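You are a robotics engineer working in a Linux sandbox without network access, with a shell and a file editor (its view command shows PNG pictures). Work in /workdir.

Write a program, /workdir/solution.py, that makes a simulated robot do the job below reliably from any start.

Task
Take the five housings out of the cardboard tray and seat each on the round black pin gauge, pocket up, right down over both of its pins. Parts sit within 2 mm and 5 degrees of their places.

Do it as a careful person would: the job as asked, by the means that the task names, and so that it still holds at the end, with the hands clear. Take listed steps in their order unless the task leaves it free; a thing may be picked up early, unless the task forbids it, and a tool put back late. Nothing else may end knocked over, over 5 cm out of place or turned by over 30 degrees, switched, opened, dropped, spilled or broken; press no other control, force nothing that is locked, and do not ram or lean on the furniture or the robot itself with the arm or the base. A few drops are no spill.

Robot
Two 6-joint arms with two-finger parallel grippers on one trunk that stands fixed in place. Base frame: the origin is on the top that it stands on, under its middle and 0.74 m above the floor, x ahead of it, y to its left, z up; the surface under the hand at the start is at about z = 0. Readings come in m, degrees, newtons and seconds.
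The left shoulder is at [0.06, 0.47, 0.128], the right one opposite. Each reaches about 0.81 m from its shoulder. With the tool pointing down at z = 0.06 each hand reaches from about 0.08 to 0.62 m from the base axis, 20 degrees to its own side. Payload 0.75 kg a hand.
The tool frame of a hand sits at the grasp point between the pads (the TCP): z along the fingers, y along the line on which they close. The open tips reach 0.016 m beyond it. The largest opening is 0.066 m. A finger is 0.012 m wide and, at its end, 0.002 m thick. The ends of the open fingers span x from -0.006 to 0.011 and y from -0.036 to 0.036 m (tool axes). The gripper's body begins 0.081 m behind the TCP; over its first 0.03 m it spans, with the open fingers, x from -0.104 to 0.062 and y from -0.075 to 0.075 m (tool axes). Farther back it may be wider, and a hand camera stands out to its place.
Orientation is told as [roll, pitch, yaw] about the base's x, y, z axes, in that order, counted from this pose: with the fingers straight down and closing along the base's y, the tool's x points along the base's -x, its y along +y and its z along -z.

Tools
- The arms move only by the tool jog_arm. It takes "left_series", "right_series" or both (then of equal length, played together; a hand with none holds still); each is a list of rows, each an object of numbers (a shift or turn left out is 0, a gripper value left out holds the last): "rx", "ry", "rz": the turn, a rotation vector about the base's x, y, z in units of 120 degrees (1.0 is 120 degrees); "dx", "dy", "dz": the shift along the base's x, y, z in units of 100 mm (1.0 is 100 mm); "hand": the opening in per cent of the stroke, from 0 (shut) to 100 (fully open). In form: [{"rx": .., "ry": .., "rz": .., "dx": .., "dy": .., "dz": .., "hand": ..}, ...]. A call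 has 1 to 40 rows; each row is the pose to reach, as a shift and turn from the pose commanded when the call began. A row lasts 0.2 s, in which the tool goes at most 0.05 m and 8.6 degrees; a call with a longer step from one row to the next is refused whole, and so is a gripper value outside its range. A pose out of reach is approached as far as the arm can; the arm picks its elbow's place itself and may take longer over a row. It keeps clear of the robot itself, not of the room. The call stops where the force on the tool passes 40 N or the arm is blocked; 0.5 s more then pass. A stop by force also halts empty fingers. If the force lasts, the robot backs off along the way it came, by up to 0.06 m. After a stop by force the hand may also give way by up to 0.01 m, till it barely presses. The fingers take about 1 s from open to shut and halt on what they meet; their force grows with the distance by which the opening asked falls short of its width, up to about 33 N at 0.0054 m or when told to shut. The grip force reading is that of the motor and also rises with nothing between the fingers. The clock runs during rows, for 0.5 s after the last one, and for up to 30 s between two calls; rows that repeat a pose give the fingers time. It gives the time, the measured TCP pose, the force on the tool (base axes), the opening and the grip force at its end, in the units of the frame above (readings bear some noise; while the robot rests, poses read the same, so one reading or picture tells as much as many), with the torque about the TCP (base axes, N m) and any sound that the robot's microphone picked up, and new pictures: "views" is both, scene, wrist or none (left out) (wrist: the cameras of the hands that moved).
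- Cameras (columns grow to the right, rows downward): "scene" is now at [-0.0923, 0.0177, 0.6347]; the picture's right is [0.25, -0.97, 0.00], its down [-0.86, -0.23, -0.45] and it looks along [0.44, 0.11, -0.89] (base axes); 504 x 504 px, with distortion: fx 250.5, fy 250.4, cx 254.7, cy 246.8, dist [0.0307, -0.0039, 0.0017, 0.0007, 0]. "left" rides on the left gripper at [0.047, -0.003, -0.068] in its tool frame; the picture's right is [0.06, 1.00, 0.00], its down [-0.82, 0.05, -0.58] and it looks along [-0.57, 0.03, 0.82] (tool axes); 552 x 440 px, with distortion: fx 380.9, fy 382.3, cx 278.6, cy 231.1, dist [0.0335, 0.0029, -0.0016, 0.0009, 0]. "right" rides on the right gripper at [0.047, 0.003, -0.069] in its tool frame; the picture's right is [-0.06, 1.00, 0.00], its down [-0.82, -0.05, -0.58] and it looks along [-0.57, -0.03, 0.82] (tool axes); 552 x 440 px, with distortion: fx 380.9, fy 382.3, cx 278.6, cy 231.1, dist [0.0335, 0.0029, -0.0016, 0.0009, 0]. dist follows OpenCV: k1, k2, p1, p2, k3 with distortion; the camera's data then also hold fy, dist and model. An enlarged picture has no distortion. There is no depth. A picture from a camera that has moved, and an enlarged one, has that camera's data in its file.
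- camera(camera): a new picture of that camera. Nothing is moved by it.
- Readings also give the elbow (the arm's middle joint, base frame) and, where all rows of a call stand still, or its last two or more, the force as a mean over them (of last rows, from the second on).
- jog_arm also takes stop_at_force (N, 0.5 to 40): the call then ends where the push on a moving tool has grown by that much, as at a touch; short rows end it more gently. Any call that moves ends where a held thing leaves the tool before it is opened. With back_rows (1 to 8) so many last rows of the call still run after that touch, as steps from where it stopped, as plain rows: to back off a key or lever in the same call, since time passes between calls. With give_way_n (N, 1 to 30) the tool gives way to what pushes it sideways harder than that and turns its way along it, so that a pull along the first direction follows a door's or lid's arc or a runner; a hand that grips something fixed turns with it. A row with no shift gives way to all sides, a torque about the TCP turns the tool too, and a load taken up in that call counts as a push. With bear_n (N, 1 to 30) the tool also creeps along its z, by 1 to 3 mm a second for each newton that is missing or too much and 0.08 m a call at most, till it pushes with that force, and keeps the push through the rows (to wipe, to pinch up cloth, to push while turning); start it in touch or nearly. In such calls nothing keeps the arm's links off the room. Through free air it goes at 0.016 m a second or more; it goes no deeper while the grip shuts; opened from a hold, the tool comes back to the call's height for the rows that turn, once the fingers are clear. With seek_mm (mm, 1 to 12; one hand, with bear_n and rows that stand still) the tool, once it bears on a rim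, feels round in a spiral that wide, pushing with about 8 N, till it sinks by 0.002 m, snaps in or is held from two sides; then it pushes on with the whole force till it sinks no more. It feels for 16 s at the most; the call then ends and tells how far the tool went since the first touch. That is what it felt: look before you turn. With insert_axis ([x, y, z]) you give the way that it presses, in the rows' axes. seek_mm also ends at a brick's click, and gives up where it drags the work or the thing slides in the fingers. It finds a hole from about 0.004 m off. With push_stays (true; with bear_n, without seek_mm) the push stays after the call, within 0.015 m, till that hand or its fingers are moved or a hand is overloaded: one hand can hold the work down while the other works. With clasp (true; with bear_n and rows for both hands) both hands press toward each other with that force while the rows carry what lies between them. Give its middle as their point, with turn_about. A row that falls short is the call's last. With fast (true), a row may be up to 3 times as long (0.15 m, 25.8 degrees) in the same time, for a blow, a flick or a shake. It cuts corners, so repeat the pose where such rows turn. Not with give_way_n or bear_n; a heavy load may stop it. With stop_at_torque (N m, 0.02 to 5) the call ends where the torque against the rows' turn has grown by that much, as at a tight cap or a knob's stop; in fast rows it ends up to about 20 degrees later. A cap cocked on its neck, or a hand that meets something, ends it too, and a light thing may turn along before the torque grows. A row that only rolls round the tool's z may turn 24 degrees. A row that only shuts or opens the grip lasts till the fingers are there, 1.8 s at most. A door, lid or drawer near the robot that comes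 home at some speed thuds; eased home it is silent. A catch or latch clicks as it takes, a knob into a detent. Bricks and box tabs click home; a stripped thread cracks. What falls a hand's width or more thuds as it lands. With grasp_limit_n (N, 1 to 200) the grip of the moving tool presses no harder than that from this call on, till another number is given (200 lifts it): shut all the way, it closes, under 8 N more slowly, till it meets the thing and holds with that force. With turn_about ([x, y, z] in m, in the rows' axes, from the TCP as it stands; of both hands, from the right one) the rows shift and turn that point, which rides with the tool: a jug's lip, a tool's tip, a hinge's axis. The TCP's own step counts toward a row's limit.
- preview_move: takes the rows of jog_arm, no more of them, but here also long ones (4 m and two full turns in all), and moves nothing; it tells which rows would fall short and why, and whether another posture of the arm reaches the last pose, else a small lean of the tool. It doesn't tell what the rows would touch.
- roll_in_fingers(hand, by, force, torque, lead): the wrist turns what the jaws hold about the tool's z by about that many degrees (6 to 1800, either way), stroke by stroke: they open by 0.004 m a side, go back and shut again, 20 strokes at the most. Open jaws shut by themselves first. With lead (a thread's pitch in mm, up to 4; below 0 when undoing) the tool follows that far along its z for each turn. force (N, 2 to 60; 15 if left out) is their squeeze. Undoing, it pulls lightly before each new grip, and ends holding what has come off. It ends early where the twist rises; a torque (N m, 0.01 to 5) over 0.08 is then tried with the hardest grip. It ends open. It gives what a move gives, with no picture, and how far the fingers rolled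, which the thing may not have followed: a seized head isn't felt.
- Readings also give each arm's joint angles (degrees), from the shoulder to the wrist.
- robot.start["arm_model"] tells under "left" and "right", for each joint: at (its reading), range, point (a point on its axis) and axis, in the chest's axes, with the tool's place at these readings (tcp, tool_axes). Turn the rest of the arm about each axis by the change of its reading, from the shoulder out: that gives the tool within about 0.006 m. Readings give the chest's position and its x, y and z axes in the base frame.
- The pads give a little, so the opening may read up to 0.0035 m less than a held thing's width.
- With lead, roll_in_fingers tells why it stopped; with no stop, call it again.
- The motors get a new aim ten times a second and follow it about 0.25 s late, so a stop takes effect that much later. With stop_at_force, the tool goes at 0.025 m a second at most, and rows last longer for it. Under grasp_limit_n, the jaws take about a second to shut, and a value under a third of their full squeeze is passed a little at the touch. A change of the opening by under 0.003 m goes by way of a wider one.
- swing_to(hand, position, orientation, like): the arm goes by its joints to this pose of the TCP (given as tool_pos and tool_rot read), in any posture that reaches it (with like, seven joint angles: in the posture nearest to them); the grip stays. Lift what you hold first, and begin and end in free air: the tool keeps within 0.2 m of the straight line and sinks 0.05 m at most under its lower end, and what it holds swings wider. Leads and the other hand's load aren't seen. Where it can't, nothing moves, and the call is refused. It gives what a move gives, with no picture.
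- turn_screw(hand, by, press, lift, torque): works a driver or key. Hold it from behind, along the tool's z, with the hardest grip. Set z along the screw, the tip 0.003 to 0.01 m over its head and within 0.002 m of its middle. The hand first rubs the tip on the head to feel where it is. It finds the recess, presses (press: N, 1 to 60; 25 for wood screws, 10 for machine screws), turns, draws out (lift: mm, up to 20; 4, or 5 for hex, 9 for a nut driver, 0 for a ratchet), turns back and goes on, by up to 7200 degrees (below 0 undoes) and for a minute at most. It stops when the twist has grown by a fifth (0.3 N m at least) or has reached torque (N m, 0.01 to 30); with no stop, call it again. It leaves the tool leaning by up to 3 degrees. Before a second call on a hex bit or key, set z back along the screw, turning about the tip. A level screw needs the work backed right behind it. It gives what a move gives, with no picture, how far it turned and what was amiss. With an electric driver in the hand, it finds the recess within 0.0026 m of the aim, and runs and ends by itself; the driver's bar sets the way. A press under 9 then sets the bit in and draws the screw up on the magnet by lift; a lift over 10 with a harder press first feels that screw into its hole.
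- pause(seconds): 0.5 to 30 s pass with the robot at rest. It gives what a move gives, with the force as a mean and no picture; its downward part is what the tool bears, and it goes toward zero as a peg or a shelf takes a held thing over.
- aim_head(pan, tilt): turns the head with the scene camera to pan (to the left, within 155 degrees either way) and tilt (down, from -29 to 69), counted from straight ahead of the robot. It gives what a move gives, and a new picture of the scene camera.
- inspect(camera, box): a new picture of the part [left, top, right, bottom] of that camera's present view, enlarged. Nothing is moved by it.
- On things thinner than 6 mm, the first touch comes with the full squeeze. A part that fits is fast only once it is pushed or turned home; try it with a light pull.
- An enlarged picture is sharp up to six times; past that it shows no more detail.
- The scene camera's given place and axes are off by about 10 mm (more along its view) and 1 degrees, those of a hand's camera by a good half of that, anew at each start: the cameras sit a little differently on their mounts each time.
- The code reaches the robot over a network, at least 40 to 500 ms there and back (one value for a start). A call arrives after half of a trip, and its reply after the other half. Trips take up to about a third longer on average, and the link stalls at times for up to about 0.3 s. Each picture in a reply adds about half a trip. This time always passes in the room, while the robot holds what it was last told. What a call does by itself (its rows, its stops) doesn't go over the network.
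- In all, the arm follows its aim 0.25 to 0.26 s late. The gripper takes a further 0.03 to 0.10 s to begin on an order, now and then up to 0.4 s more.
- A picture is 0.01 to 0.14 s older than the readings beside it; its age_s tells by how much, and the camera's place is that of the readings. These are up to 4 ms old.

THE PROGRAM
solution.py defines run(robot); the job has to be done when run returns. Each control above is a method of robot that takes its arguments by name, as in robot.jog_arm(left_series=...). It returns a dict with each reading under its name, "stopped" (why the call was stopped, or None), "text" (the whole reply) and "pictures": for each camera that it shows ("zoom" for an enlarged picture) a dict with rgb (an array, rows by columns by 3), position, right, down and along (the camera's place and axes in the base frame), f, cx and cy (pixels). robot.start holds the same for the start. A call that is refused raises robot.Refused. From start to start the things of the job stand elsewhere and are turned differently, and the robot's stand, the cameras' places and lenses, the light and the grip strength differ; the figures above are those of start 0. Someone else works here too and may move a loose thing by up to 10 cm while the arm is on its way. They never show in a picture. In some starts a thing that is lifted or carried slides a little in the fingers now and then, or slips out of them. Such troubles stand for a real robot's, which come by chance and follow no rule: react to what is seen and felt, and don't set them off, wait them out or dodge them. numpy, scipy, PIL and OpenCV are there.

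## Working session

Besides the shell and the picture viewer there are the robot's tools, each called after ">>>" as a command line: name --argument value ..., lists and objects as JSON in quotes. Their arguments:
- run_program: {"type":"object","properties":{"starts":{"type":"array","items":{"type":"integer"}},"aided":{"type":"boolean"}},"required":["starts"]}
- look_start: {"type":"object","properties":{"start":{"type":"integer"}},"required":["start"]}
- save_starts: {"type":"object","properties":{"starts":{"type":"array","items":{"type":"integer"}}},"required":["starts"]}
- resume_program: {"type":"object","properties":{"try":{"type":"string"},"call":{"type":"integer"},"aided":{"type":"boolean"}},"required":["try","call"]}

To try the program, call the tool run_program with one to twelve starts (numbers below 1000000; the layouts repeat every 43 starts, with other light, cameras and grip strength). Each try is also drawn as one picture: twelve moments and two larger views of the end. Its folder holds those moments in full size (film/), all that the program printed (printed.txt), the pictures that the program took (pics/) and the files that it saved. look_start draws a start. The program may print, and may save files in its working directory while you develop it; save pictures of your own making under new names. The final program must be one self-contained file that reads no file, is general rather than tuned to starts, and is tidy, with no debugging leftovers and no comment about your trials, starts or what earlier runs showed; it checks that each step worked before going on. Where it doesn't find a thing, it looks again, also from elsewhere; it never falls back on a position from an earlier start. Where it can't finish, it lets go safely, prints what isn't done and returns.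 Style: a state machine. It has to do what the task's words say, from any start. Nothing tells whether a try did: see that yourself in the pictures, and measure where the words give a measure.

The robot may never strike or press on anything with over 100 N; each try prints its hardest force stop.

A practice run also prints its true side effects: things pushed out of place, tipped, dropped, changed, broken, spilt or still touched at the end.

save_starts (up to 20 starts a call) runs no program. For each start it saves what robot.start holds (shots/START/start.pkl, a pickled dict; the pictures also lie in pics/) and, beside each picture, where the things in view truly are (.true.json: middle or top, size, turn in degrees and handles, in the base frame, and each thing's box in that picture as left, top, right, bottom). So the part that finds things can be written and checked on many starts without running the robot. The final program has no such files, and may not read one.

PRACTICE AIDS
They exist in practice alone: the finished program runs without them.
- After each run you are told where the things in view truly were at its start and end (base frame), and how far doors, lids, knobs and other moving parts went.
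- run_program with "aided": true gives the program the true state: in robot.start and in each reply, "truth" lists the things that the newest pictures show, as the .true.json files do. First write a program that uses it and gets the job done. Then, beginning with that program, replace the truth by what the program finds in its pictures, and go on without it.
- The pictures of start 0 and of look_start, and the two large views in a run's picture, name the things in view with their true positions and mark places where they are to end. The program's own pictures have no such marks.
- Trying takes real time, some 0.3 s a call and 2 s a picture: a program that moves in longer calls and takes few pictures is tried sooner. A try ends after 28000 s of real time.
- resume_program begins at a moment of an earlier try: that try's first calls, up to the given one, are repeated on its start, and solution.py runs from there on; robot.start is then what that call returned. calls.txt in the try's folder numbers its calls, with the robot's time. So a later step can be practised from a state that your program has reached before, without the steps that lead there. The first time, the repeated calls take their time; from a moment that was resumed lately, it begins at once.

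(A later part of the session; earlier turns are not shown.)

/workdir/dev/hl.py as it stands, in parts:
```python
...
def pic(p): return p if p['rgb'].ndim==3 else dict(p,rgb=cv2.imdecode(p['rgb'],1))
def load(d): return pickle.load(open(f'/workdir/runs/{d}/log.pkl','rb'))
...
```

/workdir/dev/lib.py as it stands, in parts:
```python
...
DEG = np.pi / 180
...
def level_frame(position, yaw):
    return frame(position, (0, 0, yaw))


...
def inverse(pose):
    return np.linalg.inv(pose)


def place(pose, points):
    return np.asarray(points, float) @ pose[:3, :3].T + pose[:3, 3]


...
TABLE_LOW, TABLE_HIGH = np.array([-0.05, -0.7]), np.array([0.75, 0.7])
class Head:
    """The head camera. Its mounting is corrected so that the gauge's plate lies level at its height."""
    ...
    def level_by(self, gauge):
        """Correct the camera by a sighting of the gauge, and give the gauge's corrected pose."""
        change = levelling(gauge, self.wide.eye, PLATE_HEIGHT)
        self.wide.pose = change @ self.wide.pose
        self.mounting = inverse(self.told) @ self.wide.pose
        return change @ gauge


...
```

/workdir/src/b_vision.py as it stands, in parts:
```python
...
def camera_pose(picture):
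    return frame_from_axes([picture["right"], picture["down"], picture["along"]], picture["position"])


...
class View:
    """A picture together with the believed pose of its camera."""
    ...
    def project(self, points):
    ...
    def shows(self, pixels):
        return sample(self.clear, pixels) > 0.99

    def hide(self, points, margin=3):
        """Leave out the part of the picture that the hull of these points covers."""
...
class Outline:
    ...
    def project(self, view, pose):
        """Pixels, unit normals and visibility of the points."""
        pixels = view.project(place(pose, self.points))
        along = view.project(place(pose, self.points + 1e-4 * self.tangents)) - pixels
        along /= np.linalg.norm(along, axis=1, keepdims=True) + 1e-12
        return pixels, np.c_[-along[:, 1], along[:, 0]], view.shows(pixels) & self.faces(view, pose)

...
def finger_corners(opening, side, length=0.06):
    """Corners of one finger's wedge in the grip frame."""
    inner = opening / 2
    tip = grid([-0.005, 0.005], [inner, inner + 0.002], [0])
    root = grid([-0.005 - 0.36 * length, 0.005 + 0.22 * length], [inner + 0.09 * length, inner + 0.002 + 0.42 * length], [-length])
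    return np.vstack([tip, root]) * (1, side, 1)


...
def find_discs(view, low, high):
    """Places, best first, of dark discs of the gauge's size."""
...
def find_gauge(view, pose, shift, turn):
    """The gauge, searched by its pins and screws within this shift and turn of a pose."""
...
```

```bash
cd /workdir && sed -n 125,175p src/b_vision.py; cat dev/tail_dev.py; cat dev/hl.py; cat dev/sub.py; cat dev/pl.py; cat dev/w2.py; cat build.sh; ls; ls tries 2>/dev/null | tail -30
```

```text
        """Which points the thing itself does not hide."""
        return self.facing(self, place(inverse(pose), view.eye)) if self.facing else np.ones(len(self.points), bool)

    def project(self, view, pose):
        """Pixels, unit normals and visibility of the points."""
        pixels = view.project(place(pose, self.points))
        along = view.project(place(pose, self.points + 1e-4 * self.tangents)) - pixels
        along /= np.linalg.norm(along, axis=1, keepdims=True) + 1e-12
        return pixels, np.c_[-along[:, 1], along[:, 0]], view.shows(pixels) & self.faces(view, pose)

    def agreement(self, view, pose):
        """How well the picture's edges run along each point that shows, from -1 to 1."""
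        pixels, normals, shown = self.project(view, pose)
        return (sample(view.field, pixels) * doubled_angles(normals)).sum(1)[shown]

    def quality(self, view, pose, least_share=0.3):
        """Mean agreement, lessened where less than this share of the points shows."""
        values = self.agreement(view, pose)
        return values.sum() / max(len(values), least_share * len(self.points))

    def slopes(self, view, pose, pixels, normals):
        """How the points move along their normals as the thing shifts and turns."""
        nudged = np.array([place(pose @ frame(nudge[:3], nudge[3:]), self.points) for nudge in np.eye(6) * 1e-5])
        return ((view.project(nudged) - pixels) * normals).sum(2).T * 1e5

    def edges_across(self, view, pixels, normals, reach):
        """The edges on each point's normal, in half pixels: their offsets and their strengths."""
        steps = np.arange(-reach - 1, reach + 1.1, 0.5)
        profile = sample(view.smooth, pixels[:, None] + normals[:, None] * steps[:, None])
        slope = (profile[:, :-2] - profile[:, 2:]) / (profile.mean((1, 2), keepdims=True) + 20)
        strength = np.linalg.norm(slope, axis=2)
        before, top, after = strength[:, :-2], strength[:, 1:-1], strength[:, 2:]
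        peak = (top > before) & (top >= after) & (slope[:, 1:-1].sum(2) * self.sense[:, None] >= 0)
        return steps[2:-2] + 0.25 * np.clip((before - after) / np.minimum(before - 2 * top + after, -1e-9), -1, 1), top * peak

    def slide(self, view, pose, reach):
        """The pose, shifted in its own plane by up to reach, at which the edges agree best."""
        pixels, normals, _ = self.project(view, pose)
        chosen = self.faces(view, pose)
        steps = span(reach, max(reach / 20, 1.2 / view.pixels_per_metre(pose[:3, 3])))
        shifts = grid(steps, steps, [0])
        moves = view.project(place(pose, shifts)) - view.project(pose[:3, 3])
        field = sample(view.field * view.clear[..., None], pixels[chosen] + moves[:, None])
        return pose @ frame(shifts[(field * doubled_angles(normals[chosen])).sum((1, 2)).argmax()])

    def explore(self, view, pose, slack):
        """The best of many fits begun around a pose, as a single one may catch on a parallel edge."""
        pixels, normals, shown = self.project(view, pose)
        if not shown.any():
            return pose
        spread = 0.001 * view.pixels_per_metre(pose[:3, 3])

import pickle, time, os, traceback
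_D = open('diag.txt', 'w'); _S = {'n': 0, 'view': None, 'img': None, 'k': 0, 'truth': None, 'tt': -1}
os.makedirs('ov', exist_ok=True)
def _say(*a):
    print(f"[{_S['n']}]", *a, file=_D, flush=True)
def _f(p): return f"({p[0,3]*1e3:.1f},{p[1,3]*1e3:.1f},{p[2,3]*1e3:.1f} y{yaw_of(p)/DEG:.1f} t{tilt_of(p)/DEG:.1f})"
def _d(a, b): return str((difference(a, b) * [1e3, 1e3, 1e3, 1/DEG, 1/DEG, 1/DEG]).round(1).tolist()).replace(' ', '')
def _truth():
    return ' '.join(f"{x['name'].split()[-1][:4]}({x['centre'][0]*1e3:.0f},{x['centre'][1]*1e3:.0f},{x['centre'][2]*1e3:.0f} y{x.get('yaw')} t{x.get('tilt')})" for x in _S['truth'] or [] if 'hous' in x['name'] or 'tray' in x['name'])
class Rec:
    def __init__(s, robot): s._r = robot; s.start = robot.start; s.Refused = robot.Refused; s.log = []
    def __getattr__(s, name):
        def call(**k):
            _S['n'] += 1
            r = getattr(s._r, name)(**k)
            light = dict(r)
            if light.get('pictures'):
                light['pictures'] = {c: dict(p, rgb=cv2.imencode('.png', p['rgb'])[1]) for c, p in r['pictures'].items()}
            s.log.append((name, k, light)); _S['last'] = r
            if 'left_contact_force' in r: _S['r'] = r
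            if r.get('truth'): _S['truth'] = r['truth']
            if r.get('stopped'): _say('STOPPED', r['stopped'])
            return r
        return call
def _draw(outline, pose, col):
    v = _S['view']
    if _S['img'] is None:
        _S['img'] = v.rgb[..., ::-1].copy()
    px, n, sh = outline.project(v, pose)
    for p in px[sh]: cv2.circle(_S['img'], (int(p[0]*16), int(p[1]*16)), 12, col, -1, cv2.LINE_AA, 4)
    cv2.imwrite(f"ov/{_S['k']:04d}.jpg", _S['img'])
_views = []
_look = Arm.look
def look(self):
    v = _look(self); _S.update(view=v, img=None, k=_S['n'])
    j = _S['job']; b = j.bench
    _views.append(dict(n=_S['n'], side=self.side, pose=v.pose.copy(), grip=self.pose, opening=self.opening, held=None if j.held is None else j.held.copy(), gauge=b.gauge, tray=b.tray, placed=dict(b.placed), loose=[p.copy() for p in b.loose], housing=j.move.housing.copy() if j.move else None, state=_S.get('state')))
    cv2.imwrite(f"ov/{_S['k']:04d}.jpg", v.rgb[..., ::-1]); return v
Arm.look = look
_correct = Arm.correct
def correct(self, seen, actual):
    g = actual is _S['job'].bench.gauge; o = GAUGE if g else HOUSING; v = _S['view']
    _draw(o, seen, (0, 255, 0))
    q = max(_S.pop('gq')) if g else HOUSING.quality(v, seen, 0.17)
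    d = _d(seen, actual); _correct(self, seen, actual)
    j = _S['job']; extra = ''
    if g and j.held is not None and j.move: extra = 'held-goal ' + _d(self.pose @ j.held, j.move.goal)
    elif not g and j.move: extra = 'grip-goal ' + _d(self.pose, j.move.housing @ j.move.grasp.grip)
    _say('   ', 'gauge' if g else 'housing', f'q{q:.2f}', 'off', d, extra, 'F', str(_S['r'][self.side + '_contact_force']).replace(' ', ''))
Arm.correct = correct
_mh = measure_housing
def measure_housing(view, pose, slack):
    r = _mh(view, pose, slack); _S['seen'] = r
    if _S.get('state') == 'survey' and slack is AT_REST: _say('    station', f'q{r.quality:.2f}', _d(r.pose, pose))
    elif slack is AFTER_A_SLIDE or (r.quality < GOOD_FIT and slack[5] < 3): _say('    weak/wide', f'q{r.quality:.2f}', _d(r.pose, pose))
    return r
_mg = measure_gauge
def measure_gauge(view, pose, stations, slack):
    r = _mg(view, pose, stations, slack); _S.setdefault('gq', []).append(r.quality)
    if slack is OFF_COURSE: _say('    gauge-wide', np.round(_S['gq'], 2).tolist())
    return r
_fh = find_housings
def find_housings(view, *a, **k):
    r = _fh(view, *a, **k)
    if view is _S['view']:
        for s in r: _draw(HOUSING, s.pose, (255, 255, 0))
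        _say('    found', [f'{_f(s.pose)} q{s.quality:.2f}' for s in r])
    return r
_enter = Job.enter
def enter(self, pose):
    _say('    enter', _f(pose), _d(pose, min((self.bench.station(k) for k in range(5)), key=lambda s: spacing(s, pose))))
    return _enter(self, pose)
Job.enter = enter
def _wrap(name):
    f = getattr(Job, name)
    def g(self, *a, **k):
        _say(name, f"t={_S['r']['t']:.0f}" if 'r' in _S else ''); _S['state'] = name
        try: r = f(self, *a, **k)
        except BaseException as e:
            _say('TROUBLE', name, repr(e), '| truth', _truth())
            if not isinstance(e, Trouble): traceback.print_exc(file=_D); _D.flush()
            raise
        if name == 'survey': _say('   loose', *[_f(p) for p in self.bench.loose], 'placed', list(self.bench.placed))
        if name == 'choose' and self.move:
            m = self.move; _say('   move', m.arm.side, _f(m.housing), 'pinch' if m.grasp.pinch else 'diam', round(m.grasp.angle/DEG), round(m.grasp.lean/DEG), f'merit {m.grasp.merit(self.bench, m.arm, m.housing, m.housing)*1e3:.1f}', '->', _f(m.goal), m.station)
        return r
    g.__name__ = name
    setattr(Job, name, g)
for _n in [n for n in Job.__dict__ if n in 'prepare locate_gauge meet_gauge survey choose approach confirm take carry set_down line_up lower release recover sweep check finish put_aside turn_over'.split()]: _wrap(_n)
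_ov = Head.overview
def overview(self):
    r = _ov(self)
    if _S['truth']: _say('   truth', _truth())
    return r
Head.overview = overview
_sh = Job.sight_held
def sight_held(self):
    old = self.held; arm = self.move.arm
    keep = {}
    global hide_housing
    hh = hide_housing
    def spy(view, pose):
        keep['q'] = HOUSING.quality(view, pose); _draw(HOUSING, pose, (0, 0, 255)); hh(view, pose)
    hide_housing = spy
    try: v = _sh(self)
    finally: hide_housing = hh
    c = np.abs(difference(self.held, old) * [1e3, 1e3, 1e3, 1/DEG, 1/DEG, 1/DEG]).max()
    _say('    held', f"q{keep['q']:.2f}", ('CHANGE ' + _d(self.held, old)) if c > 1 else '', 'vs plan', _d(self.held, inverse(self.move.grasp.grip)), 'w', arm.opening, 'z', round((arm.pose @ self.held)[2, 3]*1e3, 1))
    return v
Job.sight_held = sight_held
def run(robot):
    rec = Rec(robot); job = Job(rec); _S['job'] = job; t = time.process_time()
    try: job.run()
    finally:
        _say('END cpu', round(time.process_time() - t), 'patience', job.patience, 'placed', len(job.bench.placed), 't', _S['r']['t'])
        pickle.dump((robot.start, rec.log), open('log.pkl', 'wb')); pickle.dump(_views, open('views.pkl', 'wb'))
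# helpers for logged hand views
import sys,pickle; sys.path.insert(0,'/workdir/dev')
from lib import *
from draw import draw
from grid import grid as montage
def pic(p): return p if p['rgb'].ndim==3 else dict(p,rgb=cv2.imdecode(p['rgb'],1))
def load(d): return pickle.load(open(f'/workdir/runs/{d}/log.pkl','rb'))
def handview(log,n):
    name,k,r=log[n-1]; side=k['camera']; p=pic(r['pictures'][side])
    return View(p,camera_pose(p)),r,side
def sub(path, old, new):
    s=open(path).read(); assert s.count(old)==1,(path,old,s.count(old)); open(path,'w').write(s.replace(old,new))
A,B,C,D,E,F=['/workdir/src/'+n+'.py' for n in('a_geometry','b_vision','c_arm','d_bench','e_plan','f_job')]
from hl import *
import json,glob,time
np.set_printoptions(precision=3,suppress=True,linewidth=200)
G=pickle.load(open('/workdir/dev/gauges.pkl','rb')) if glob.glob('/workdir/dev/gauges.pkl') else {}
class Fake:
    def __init__(s,st): s.start=st
def setup(k):
    st=pickle.load(open(f'/workdir/shots/{k}/start.pkl','rb')); p=st['pictures']['scene']
    T=json.load(open(f'/workdir/shots/{k}/pics/000_scene.true.json'))['things']
    arms=[Arm(Fake(st),s) for s in('left','right')]
    b=Bench([a.chain.shoulder for a in arms])
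    if k not in G:
        v=View(p,camera_pose(p)); G[k]=find_discs(v,TABLE_LOW,TABLE_HIGH)[0]; pickle.dump(G,open('/workdir/dev/gauges.pkl','wb'))
    b.gauge=level_frame(G[k],0.3*k)
    t=[x for x in T if 'tray' in x['name']][0]; b.tray=level_frame((*t['centre'][:2],0),t['yaw']*DEG)
    b.loose=[level_frame((*x['centre'][:2],x['foot_top_z'][0]),x['yaw']*DEG)@frame((-0.0078,0,0)) for x in T if 'hous' in x['name']]
    xs,ys=(np.arange(a,c,b.MAP_STEP) for a,c in zip(TABLE_LOW,TABLE_HIGH)); pts=grid(xs,ys,[0]).reshape(len(xs),len(ys),3)
    wall=-1 if k==1 else 1
    foreign=pts[...,1]*wall>0.54
    lf=[x for x in T if 'leaf' in x['name']]; leaf=None
    if lf:
        leaf=level_frame((*lf[0]['centre'][:2],0),lf[0]['yaw']*DEG); foreign|=box_distance(place(inverse(leaf),pts),np.array([0.21,0.0965]))<0
    b.clutter=(ndimage.distance_transform_edt(~foreign)-ndimage.distance_transform_edt(foreign))*b.MAP_STEP
    for a in arms: a.chain.limit=0.575 if a.chain.shoulder[1]*wall>0 else 0.73
    seater=min(arms,key=lambda a:np.linalg.norm(a.chain.shoulder-b.gauge[:3,3]))
    return b,arms,seater,leaf
if __name__=='__main__':
  for k in map(int,sys.argv[1:]):
    b,arms,seater,leaf=setup(k); txt=f'{k}: g{b.gauge[:2,3]} '
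    while b.loose:
        options=[(h,plan_seating(b,seater,h)) for h in b.loose]; options.sort(key=lambda o:(not o[1],spacing(o[0],b.gauge)))
        for h,m in options:
            for a in sorted(arms,key=lambda a:np.linalg.norm(a.chain.shoulder-h[:3,3])): m=m or plan_relay(b,a,seater,h)
            if m: break
        if not m: txt+=f' STUCK {[h[:2,3] for h in b.loose]}'; break
        me=m.grasp.merit(b,m.arm,h,h); b.forget(h)
        if m.station is None: b.loose.append(m.goal); txt+=f" {m.arm.side[0]}{'p' if m.grasp.pinch else 'd'}{round(m.grasp.lean/DEG) or ''}({me*1e3:.0f},e{m.arm.chain.elbow_room(h@m.grasp.grip@frame((0.012,0,-0.1)))*1e3:.0f})"
        else: b.placed[m.station]=m.goal; txt+=' S'
    print(txt,flush=True)
from hl import *
import glob,os
np.set_printoptions(precision=3,suppress=True,linewidth=200)
for d in sorted(glob.glob('/workdir/runs/015_*')):
    start,log=load(os.path.basename(d))
    W=[pic(r['pictures']['scene']) for n,k,r in log if n=='camera' and 'scene' in r['pictures']]
    Z=[pic(r['pictures']['zoom']) for n,k,r in log if n=='inspect']
    h=Head(None); h.told=camera_pose(W[0]); h.wide=View(W[0],h.told)
    disc=find_discs(h.wide,TABLE_LOW,TABLE_HIGH)[0]
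    s=find_gauge(View(Z[0],camera_pose(Z[0])),level_frame(disc,0),0.012,36*DEG); g=h.level_by(s.pose)
    v=View(W[1],camera_pose(W[1])@h.mounting)
    pts,im,seen=v.plan((0.1,-0.8),(0.8,0.8),0,0.005)
    tint=np.diff(np.log(im+5),axis=2)
    rr=np.linalg.norm(pts[...,:2]-g[:2,3],axis=2); usual=np.median(tint[seen&(rr>0.11)&(rr<0.165)],0)
    tab=ndimage.binary_opening(seen&(np.linalg.norm(tint-usual,axis=2)<0.55*np.linalg.norm(usual)),iterations=2)
    ys=pts[0,:,1][tab.any(0)]
    print(os.path.basename(d),'edges',ys.min().round(3),ys.max().round(3))
    for side,sg in (('left',1),('right',-1)):
        ch=Chain(start,side); out=[];blk=[]
        for n,k,r in log:
            if side+'_elbow' not in r: continue
            e=np.array(r[side+'_elbow']); q=np.radians(r[side+'_joint angles']); b=-sg*q[0]*np.sign(ch.axes[0,2])
            dirv=np.array([np.cos(b),-sg*np.sin(b)]); rad=(e[:2]-ch.shoulder[:2])@dirv
            y=abs(ch.shoulder[1])+(0.08-rad)*np.sin(b)+0.03*np.cos(b)
            (blk if r.get('stopped') and 'blocked' in r['stopped'] and (side+'_series' in k) else out).append((y,b/DEG,rad,q[1]/DEG))
        print('   ',side,ch.shoulder,'free max',np.array(max(out)),'blocked',np.unique(np.round(blk,3),axis=0)[:,0] if blk else '')
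#!/bin/bash
# usage: build.sh [dev tail files...]
cd /workdir; cat src/*.py "$@" > solution.py; cat src/*.py > dev/lib.py
build.sh
dev
diag.txt
ov
pics
runs
shots
solution.py
src
src_old1
src_old2
start0
view
```

```bash
cd /workdir && ls runs | tail -30; ls runs/017_start53 | head -20; grep -n "" runs/017_start53/diag.txt | sed -n '/\[19[0-9]\]/,$p' | head -90 | cut -c1-220; cat dev/draw.py dev/grid.py
```

```text
015_start31
015_start34
015_start40
015_start41
015_start6
015_start9
016_start45
016_start46
016_start47
016_start48
016_start49
016_start50
016_start52
016_start54
016_start55
016_start79
016_start81
016_start84
017_start51
017_start53
017_start56
017_start58
017_start59
017_start61
017_start62
017_start63
017_start64
017_start65
017_start66
017_start67
calls.txt
diag.txt
film
film.png
log.pkl
ov
pics
printed.txt
solution.py
views.pkl
129:[193]     station q0.88 [1.0,-0.3,-1.3,0.1,-0.1,-0.0]
130:[193]     station q0.87 [0.4,-0.2,-0.6,0.0,-0.4,-0.1]
131:[194]    loose (177.9,239.9,3.0 y-9.7 t0.0) (323.1,208.1,3.0 y165.2 t0.0) (233.2,117.5,3.0 y83.6 t0.0) placed [3, 4]
132:[194] choose t=365
133:[194]    move left (233.2,117.5,3.0 y83.6 t0.0) diam -45 0 merit 10.9 -> (130.0,-20.0,0.0 y0.0 t0.0) None
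134:[194] approach t=365
135:[197]     found ['(232.0,117.6,2.6 y83.6 t1.6) q0.87']
136:[197]     housing q0.87 off [-1.2,0.1,-0.4,0.4,1.5,-0.0] grip-goal [-11.0,-5.5,100.0,-0.4,-1.3,-0.3] F [-2.9,6.2,-4.1]
137:[197] take t=375
138:[200]     housing q0.90 off [-0.6,0.1,-0.4,0.1,-0.8,-0.1] grip-goal [1.7,0.7,59.1,0.0,0.8,0.1] F [-2.6,4.1,-3.3]
139:[202]     housing q0.89 off [-0.4,0.2,0.0,-0.2,-0.8,-0.2] grip-goal [0.4,-0.4,22.1,0.3,0.7,0.2] F [-2.3,6.0,-2.7]
140:[205]     housing q0.86 off [0.3,0.4,0.0,0.0,-0.0,0.0] grip-goal [-0.1,-0.5,0.5,-0.1,0.0,0.2] F [-2.3,3.2,-1.3]
141:[207]     held q0.85 CHANGE [0.5,-1.1,-0.2,0.1,0.1,-0.2] vs plan [-0.8,-0.1,0.5,-0.0,-0.2,-0.1] w 0.0499 z 3.2
142:[207] carry t=389
143:[209]     held q0.86  vs plan [-0.8,-0.1,0.6,-0.1,-0.2,-0.0] w 0.0497 z 73.8
144:[210] STOPPED stopped in row 10 (left hand): the held thing left the tool; the commanded pose is now the measured one
145:[210] TROUBLE carry Trouble('the left arm stopped: stopped in row 10 (left hand): the held thing left the tool; the commanded pose is now the measured one') | truth 
146:[210] recover t=396
147:[213] survey t=401
148:[217]     station q0.88 [1.0,-0.3,-1.3,0.1,-0.2,0.0]
149:[217]     station q0.87 [0.5,-0.2,-0.8,0.0,-0.4,-0.1]
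150:[235]    loose (178.0,240.0,3.0 y-9.7 t0.0) (323.1,207.9,3.0 y165.1 t0.0) placed [3, 4]
151:[235] sweep t=409
152:[238]     found []
153:[242]     found []
154:[245]     found []
155:[247]     found ['(323.3,208.1,3.7 y165.1 t0.2) q0.87']
156:[250]     found []
157:[252]     found []
158:[255]     found []
159:[258]     found []
160:[261]     found ['(326.9,205.8,4.9 y165.0 t1.1) q0.73']
161:[264]     found []
162:[266]     found ['(277.4,-282.3,18.6 y36.3 t0.5) q0.87']
163:[269]     found []
164:[272]     found ['(354.4,-306.5,17.3 y107.6 t4.7) q0.88']
165:[275]     found []
166:[277]     found []
167:[280]     found ['(380.4,-290.6,-10.3 y107.7 t6.5) q0.69']
168:[280]     enter (380.4,-290.6,-10.3 y107.7 t6.5) [27.2,15.9,-27.8,3.7,-5.4,-0.9]
169:[280] choose t=558
170:[280]    move right (380.4,-290.6,-10.3 y107.7 t6.5) pinch 288 -15 merit 0.0 -> (160.0,-160.0,0.0 y-150.0 t0.0) None
171:[280] approach t=558
172:[282]     found []
173:[282] TROUBLE approach Trouble('the housing is not where it was') | truth 
174:[282] recover t=567
175:[282] survey t=567
176:[286]     station q0.88 [1.0,-0.3,-1.2,0.1,-0.2,0.0]
177:[286]     station q0.87 [0.5,-0.2,-0.8,0.0,-0.4,-0.1]
178:[305]    loose (178.0,239.9,3.0 y-9.7 t0.0) (323.1,207.9,3.0 y165.1 t0.0) placed [3, 4]
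179:[305] sweep t=577
180:[307]     found []
181:[310]     found []
182:[313]     found []
183:[315]     found ['(323.4,207.8,3.7 y165.1 t0.2) q0.86']
184:[318]     found []
185:[320]     found []
186:[323]     found []
187:[326]     found []
188:[329]     found ['(326.6,205.7,4.8 y165.0 t1.3) q0.75']
189:[332]     found []
190:[334]     found ['(279.8,-280.3,19.0 y34.4 t0.9) q0.86']
191:[337]     found []
192:[340]     found ['(354.0,-303.0,18.0 y105.8 t4.1) q0.88']
193:[343]     found []
194:[345]     found []
195:[348]     found []
196:[351]     found []
197:[354]     found ['(360.7,-293.3,-2.4 y104.0 t4.9) q0.64']
198:[354]     enter (360.7,-293.3,-2.4 y104.0 t4.9) [7.5,13.2,-19.9,4.5,-1.9,-4.5]
199:[354] choose t=736
200:[354]    move left (323.1,207.9,3.0 y165.1 t0.0) diam 210 0 merit 11.4 -> (310.0,0.0,3.0 y60.0 t0.0) None
201:[354] approach t=736
202:[357]     found ['(324.5,206.3,3.2 y165.3 t0.7) q0.90']
203:[357]     housing q0.90 off [1.4,-1.6,0.2,0.2,0.6,0.2] grip-goal [-11.6,-0.9,101.8,-0.2,-0.7,0.1] F [2.0,-1.6,1.6]
204:[357] take t=745
205:[360]     housing q0.92 off [0.1,0.2,0.1,-0.6,-0.6,-0.0] grip-goal [1.8,-0.2,62.0,0.1,0.3,0.2] F [-4.0,4.4,-0.5]
206:[363]     housing q0.87 off [0.1,-0.2,0.1,0.2,-0.1,-0.1] grip-goal [-0.1,0.2,22.7,0.4,-0.0,-0.0] F [-1.6,2.7,-1.8]
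207:[365]     housing q0.86 off [0.3,0.3,-0.0,0.2,-0.1,0.1] grip-goal [-0.5,-0.6,-0.5,-0.2,0.2,-0.1] F [-2.9,0.1,-0.1]
208:[367]     held q0.87  vs plan [0.0,0.2,-0.5,-0.0,-0.1,-0.1] w 0.0499 z 2.8
209:[367] carry t=760
210:[369]     held q0.86  vs plan [-0.1,0.3,-0.4,-0.1,-0.2,-0.0] w 0.0499 z 70.7
211:[371]     held q0.83  vs plan [0.0,0.3,-0.5,-0.3,-0.0,-0.1] w 0.0499 z 72.8
212:[371] set_down t=770
213:[376] survey t=780
214:[380]     station q0.88 [1.0,-0.3,-1.3,0.1,-0.2,-0.0]
215:[380]     station q0.87 [0.5,-0.2,-0.7,0.0,-0.4,-0.1]
216:[399]    loose (178.0,239.6,3.0 y-9.8 t0.0) (314.9,0.1,3.0 y60.2 t0.0) placed [3, 4]
217:[399] sweep t=790
218:[401]     found ['(320.8,6.8,2.7 y57.9 t0.6) q0.86']
import numpy as np, cv2
def draw(view, items, scale=2):
    im=cv2.resize(view.rgb[...,::-1].copy(),None,fx=scale,fy=scale,interpolation=cv2.INTER_CUBIC)
    hidden=cv2.resize((view.clear<0.5).astype(np.uint8),None,fx=scale,fy=scale,interpolation=cv2.INTER_NEAREST)>0
    im[hidden]=(im[hidden]*0.75+np.array([60,0,0])*0.5).astype(np.uint8)
    for outline,pose,col in items:
        px,n,sh=outline.project(view,pose)
        for p in px[sh]:
            q=(p+0.5)*scale-0.5
            cv2.circle(im,(int(round(q[0]*16)),int(round(q[1]*16))),int(6*scale)+4,col,-1,cv2.LINE_AA,4)
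    return im
import sys,cv2,numpy as np
def grid(ims,cols,h=None,out='view/a.png'):
    h=h or ims[0].shape[0]
    ims=[cv2.resize(x,(int(round(x.shape[1]*h/x.shape[0])),h),interpolation=cv2.INTER_AREA) for x in ims]
    ims=[x if x.ndim==3 else cv2.cvtColor(x,cv2.COLOR_GRAY2BGR) for x in ims]
    w=max(x.shape[1] for x in ims)
    ims=[np.pad(x,((0,0),(0,w-x.shape[1]),(0,0))) for x in ims]
    while len(ims)%cols: ims.append(np.zeros_like(ims[0]))
    cv2.imwrite(out,np.vstack([np.hstack(ims[i:i+cols]) for i in range(0,len(ims),cols)]))
if __name__=='__main__':
    grid([cv2.imread(f) for f in sys.argv[3:]],int(sys.argv[1]),int(sys.argv[2]))
```

```bash
cd /workdir && sed -n '/\[27[0-9]\]/,$p' runs/017_start65/diag.txt | head -50 | cut -c1-220; sed -n 200,230p runs/017_start53/calls.txt | cut -c1-150; cat runs/017_start53/printed.txt | tail -30 | cut -c1-300
```

```text
[273]     housing q0.88 off [-0.7,-0.3,-0.0,0.2,-1.0,-0.2] grip-goal [0.5,0.9,20.5,-0.2,1.2,0.2] F [2.3,7.6,0.2]
[275]     housing q0.87 off [0.0,0.2,-0.3,0.2,0.0,-0.1] grip-goal [0.5,0.3,0.7,-0.0,0.0,0.3] F [1.3,4.8,1.5]
[277]     held q0.86  vs plan [0.1,0.1,0.5,0.2,0.0,0.2] w 0.0498 z 3.0
[277] carry t=597
[279]     held q0.87  vs plan [-0.0,-0.0,0.6,-0.2,-0.0,0.0] w 0.0498 z 66.0
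[280] STOPPED stopped in row 15 (right hand): the held thing left the tool; the commanded pose is now the measured one
[280] TROUBLE carry Trouble('the right arm stopped: stopped in row 15 (right hand): the held thing left the tool; the commanded pose is now the measured one') | truth 
[280] recover t=606
[283] survey t=612
[287]     station q0.85 [0.3,0.7,0.0,0.2,-0.0,0.0]
[287]     station q0.83 [0.7,0.5,-0.2,0.2,-0.5,0.1]
[305]    loose (297.4,211.7,3.0 y-88.0 t0.0) (206.7,287.6,3.0 y-53.7 t0.0) placed [3, 4]
[305] sweep t=620
[308]     found []
[310]     found []
[314]     found []
[317]     found []
[319]     found []
[321]     found ['(266.8,-269.6,17.4 y35.8 t0.8) q0.86', '(354.2,-288.7,0.7 y108.1 t5.6) q0.72']
[321]     enter (354.2,-288.7,0.7 y108.1 t5.6) [11.1,3.9,-16.8,3.4,-4.5,0.7]
[321] choose t=689
[321]    move left (297.4,211.7,3.0 y-88.0 t0.0) diam 45 0 merit 9.8 -> (260.0,20.0,3.0 y105.0 t0.0) None
[321] approach t=689
[324]     found ['(297.8,216.1,3.9 y-88.1 t1.3) q0.87']
[324]     housing q0.87 off [0.4,4.4,0.9,-0.3,1.2,-0.1] grip-goal [-10.0,1.6,99.8,-0.0,-2.0,0.1] F [1.1,-2.5,0.1]
[324] take t=699
[327]     housing q0.89 off [-1.1,-0.5,-0.9,0.2,-0.0,-0.2] grip-goal [1.4,2.2,59.7,0.1,-0.3,0.4] F [-2.8,2.3,-1.6]
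[331]     housing q0.87 off [-1.2,-0.9,-0.0,0.3,-0.9,0.0] grip-goal [1.9,0.8,21.7,-0.4,0.5,0.0] F [-0.1,-0.5,-0.5]
[335]     housing q0.86 off [-0.1,-0.3,-0.3,-0.1,-0.4,-0.0] grip-goal [0.2,0.5,-0.2,0.6,0.4,0.1] F [1.7,-1.3,-0.2]
[337]     held q0.85  vs plan [-0.3,0.1,-0.3,0.3,-0.5,0.4] w 0.05 z 3.1
[337] carry t=721
[339]     held q0.84  vs plan [-0.5,0.1,-0.0,0.6,-0.6,0.5] w 0.05 z 73.4
[341]     held q0.87 CHANGE [2.2,0.3,1.6,-0.5,4.0,-2.6] vs plan [1.7,0.4,1.6,0.2,3.4,-2.1] w 0.0498 z 73.7
[341] set_down t=735
[346] survey t=746
[350]     station q0.85 [0.3,0.7,0.0,0.2,-0.1,0.0]
[350]     station q0.84 [0.7,0.5,-0.2,0.2,-0.5,0.1]
[369]    loose (206.8,287.4,3.0 y-53.8 t0.0) (256.7,22.3,3.0 y105.4 t0.0) placed [3, 4]
[369] sweep t=757
[372]     found ['(259.8,20.9,4.4 y105.9 t0.6) q0.79', '(245.5,-32.7,28.1 y50.1 t12.9) q0.67']
[372]     enter (245.5,-32.7,28.1 y50.1 t12.9) [-22.9,155.1,10.6,-11.4,8.5,86.3]
[372] choose t=789
[372]    move right (245.5,-32.7,28.1 y50.1 t12.9) diam 20 0 merit 4.9 -> (344.3,-163.9,17.5 y-108.5 t0.0) 1
[372] approach t=789
[375]     found ['(251.2,22.0,1.1 y105.7 t0.2) q0.85']
[375] TROUBLE approach Trouble('the housing is not where it was') | truth 
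[375] recover t=805
[375] survey t=805
[378]     station q0.85 [0.2,0.7,0.1,0.1,-0.0,-0.0]
[378]     station q0.83 [0.6,0.6,-0.1,0.2,-0.5,0.1]
200 379.6 s camera
201 382.5 s jog_arm
202 382.6 s camera
203 385.2 s jog_arm
204 387.0 s jog_arm
205 387.1 s camera
206 388.9 s jog_arm
207 389.0 s camera
208 393.1 s jog_arm
209 393.2 s camera
210 396.2 s jog_arm
211 398.3 s jog_arm
212 400.1 s jog_arm
213 401.0 s swing_to
214 403.2 s jog_arm
215 409.2 s jog_arm
216 409.4 s camera
217 409.6 s inspect
218 410.4 s inspect
219 410.9 s inspect
220 411.4 s inspect
221 412.9 s inspect
222 413.9 s inspect
223 416.2 s inspect
224 417.1 s inspect
225 418.2 s inspect
226 419.0 s inspect
227 420.4 s inspect
228 420.8 s inspect
229 422.3 s inspect
230 423.5 s inspect
carry: the left arm stopped: stopped in row 11 (left hand): the held thing left the tool; the commanded pose is now the measured one
carry: the left arm stopped: stopped in row 10 (left hand): the held thing left the tool; the commanded pose is now the measured one
approach: the housing is not where it was
sweep: a housing is missing
approach: the housing is not where it was
choose: no housing can be reached
choose: no housing can be reached
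choose: no housing can be reached
Not done: 1 of the 5 housings not seated.
```

```bash
cd /workdir/dev && cat > t1.py <<'EOF'
from hl import *
ims=[]
for d,ns in (('017_start53',[218,219,220]),('017_start65',[288,289,290])):
    start,log=load(d)
    for n in ns:
        name,k,r=log[n-1]; p=pic(r['pictures']['zoom']); print(d,n,name,k,p['rgb'].shape,p['f'])
        ims.append(p['rgb'][...,::-1])
montage(ims,3,560,'/workdir/view/a.png')
EOF
python3 t1.py; tail -5 /workdir/runs/017_start53/printed.txt >/dev/null; ls /workdir/runs/017_start53/pics | head
```

```text
017_start53 218 inspect {'camera': 'scene', 'box': [184, 217, 288, 306]} (504, 504, 3) 1008.0
017_start53 219 inspect {'camera': 'scene', 'box': [199, 190, 294, 267]} (504, 504, 3) 1102.9
017_start53 220 inspect {'camera': 'scene', 'box': [126, 202, 232, 284]} (504, 504, 3) 997.5
017_start65 288 inspect {'camera': 'scene', 'box': [234, 207, 326, 282]} (504, 504, 3) 1019.3
017_start65 289 inspect {'camera': 'scene', 'box': [129, 207, 227, 281]} (504, 504, 3) 966.5
017_start65 290 inspect {'camera': 'scene', 'box': [193, 213, 285, 289]} (504, 504, 3) 1016.8
000_left.json
000_left.png
000_right.json
000_right.png
000_scene.json
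000_scene.png
003_left.json
003_left.png
007_right.json
007_right.png
```

View /workdir/view/a.png

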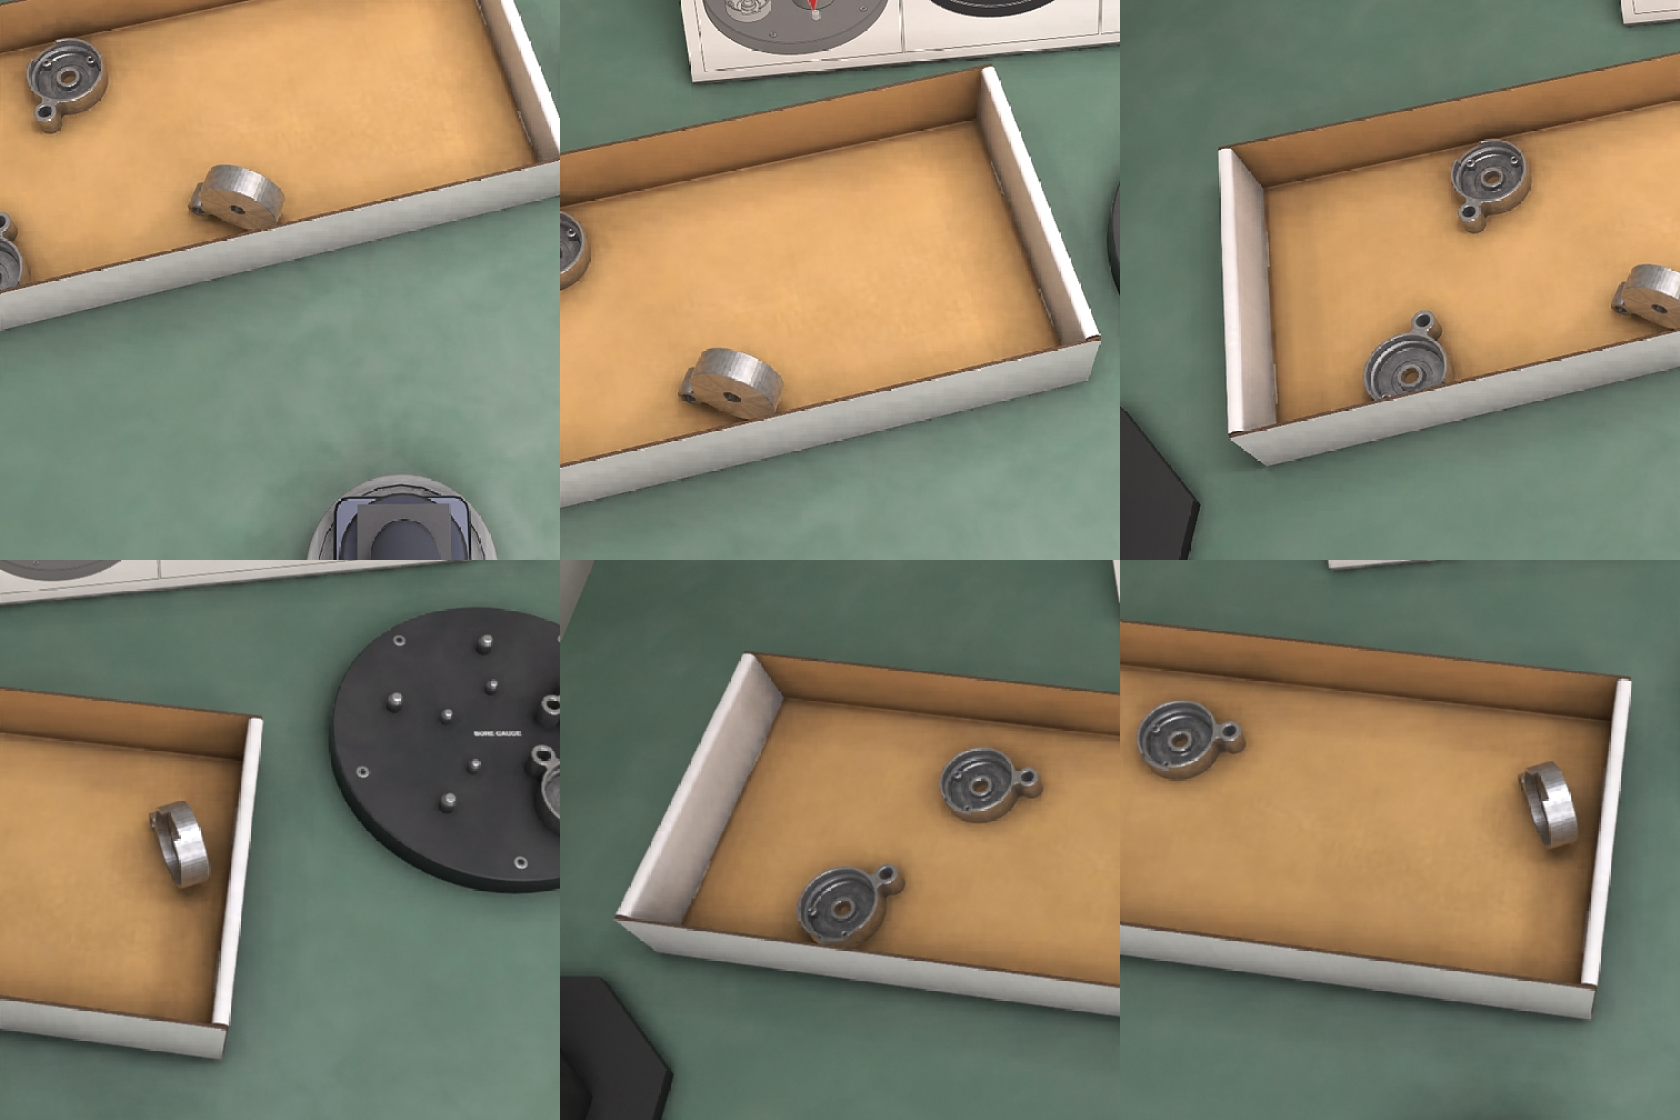

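```bash
cd /workdir/dev && sed -n 175,190p ../src/b_vision.py; cp -r ../src ../src_old3; cat > t2.py <<'EOF'
from hl import *
np.set_printoptions(precision=3,suppress=True,linewidth=200)
T={'017_start53':(210,np.array([0.227,0.101,0.024])),'017_start65':(280,np.array([0.254,-0.038,0.025]))}
def handviews(d):
    start,log=load(d); V=pickle.load(open(f'/workdir/runs/{d}/views.pkl','rb')); n0,c=T[d]; out=[]
    for v in V:
        if v['n']<n0: continue
        p=pic(log[v['n']-1][2]['pictures'][v['side']]); view=View(p,v['pose'])
        for s in(-1,1): view.hide(place(v['grip'],finger_corners(v['opening'],s)))
        px=view.project(c)
        if view.shows(px[None])[0] and (c-view.eye)@view.pose[:3,2]>0.05 and (px>30).all() and (px<view.size-30).all(): out.append((v,view))
    return out
def headviews(d,n0=None):
    start,log=load(d)
    W=[pic(r['pictures']['scene']) for n,k,r in log if n=='camera' and 'scene' in r['pictures']][:1]
    Z=[pic(r['pictures']['zoom']) for n,k,r in log if n=='inspect'][:1]
    h=Head(None); h.told=camera_pose(W[0]); h.wide=View(W[0],h.told)
    disc=find_discs(h.wide,TABLE_LOW,TABLE_HIGH)[0]
    s=find_gauge(View(Z[0],camera_pose(Z[0])),level_frame(disc,0),0.012,36*DEG); g=h.level_by(s.pose); out=[]
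    for i,(n,k,r) in enumerate(log):
        if n=='camera' and 'scene' in r['pictures']: told=camera_pose(r['pictures']['scene'])
        if n=='inspect' and i+1>(n0 or 0): out.append((i+1,r['pictures']['zoom'],told@h.mounting@inverse(told)@camera_pose(r['pictures']['zoom'])))
    return out
if __name__=='__main__':
    S=[]
    for d in T:
        c=T[d][1]; hv=handviews(d); print(d,len(hv))
        seen=[]
        for v,view in hv:
            if any(np.linalg.norm(view.eye-e)<0.01 for e in seen): continue
            seen.append(view.eye); print('  ',v['n'],v['state'],view.eye-c); S.append((d,v['n'],'hand',view,v,c))
        seen=[]
        for n,p,pose in headviews(d,T[d][0]):
            key=np.r_[pose[:3,3],pose[:3,2]]
            view=View(pic(p),pose); px=view.project(c)
            if (px>45).all() and (px<view.size-45).all() and not any(np.abs(key-k).max()<0.01 for k in seen):
                seen.append(key); print('   head',n,px); S.append((d,n,'head',view,hv[0][0],c))
    pickle.dump(S,open('edge.pkl','wb'))
EOF
time python3 t2.py
```

```text
        spread = 0.001 * view.pixels_per_metre(pose[:3, 3])
        reach = int(5 * spread) + 4
        offsets, strength = self.edges_across(view, pixels, normals, reach)
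        places = pixels[:, None] + normals[:, None] * offsets[..., None]
        along = (sample(view.field, places) * doubled_angles(normals)[:, None]).sum(2)
        edges = (distinctness(strength) * np.maximum(along, 0) * view.shows(places))[shown]
        slopes = self.slopes(view, pose, pixels, normals)[shown]
        normal, stiffness = slopes.T @ slopes, np.diag(slack ** -2.0)
        scatter = np.linalg.cholesky(np.linalg.inv(stiffness + normal / (len(edges) * spread ** 2)))
        changes = np.vstack([np.zeros(6), np.random.default_rng(0).standard_normal((200, 6)) @ scatter.T])
        solver = np.linalg.inv(normal + 10 * stiffness)

        def read(table):
            columns = np.round(2 * (changes @ slopes.T + reach)).astype(int)
            return table[np.arange(len(table)), np.clip(columns, 0, 4 * reach)]

017_start53 37
   238 sweep [-0.068  0.025  0.199]
   242 sweep [-0.005 -0.176  0.21 ]
   245 sweep [-0.124  0.115  0.2  ]
   247 sweep [-0.012  0.104  0.199]
   250 sweep [-0.127 -0.326  0.209]
   475 sweep [-0.098 -0.338  0.21 ]
   709 sweep [0.014 0.091 0.199]
   head 218 [194.033 176.399]
   head 522 [129.73  286.615]
017_start65 46
   308 sweep [-0.033 -0.116  0.218]
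   310 sweep [-0.037 -0.178  0.217]
   314 sweep [-0.03   0.112  0.212]
   341 carry [0.044 0.042 0.141]
   372 sweep [-0.029  0.128  0.211]
   375 approach [-0.032 -0.008  0.205]
   401 approach [-0.06   0.016  0.185]
   427 approach [-0.01  -0.03   0.206]
   453 approach [0.06  0.021 0.18 ]
   479 approach [-0.039 -0.018  0.207]
   505 approach [-0.018  0.008  0.193]
   531 approach [-0.048 -0.013  0.206]
   609 approach [-0.048 -0.     0.204]
   687 approach [-0.054  0.009  0.194]
   713 approach [0.02  0.007 0.195]
   739 approach [ 0.065 -0.008  0.187]
   791 approach [ 0.003 -0.009  0.207]
   843 approach [ 0.059 -0.029  0.193]
   895 approach [ 0.029 -0.024  0.205]
   head 288 [183.636 237.578]
real	0m59.216s
user	0m55.591s
sys	0m2.811s
```

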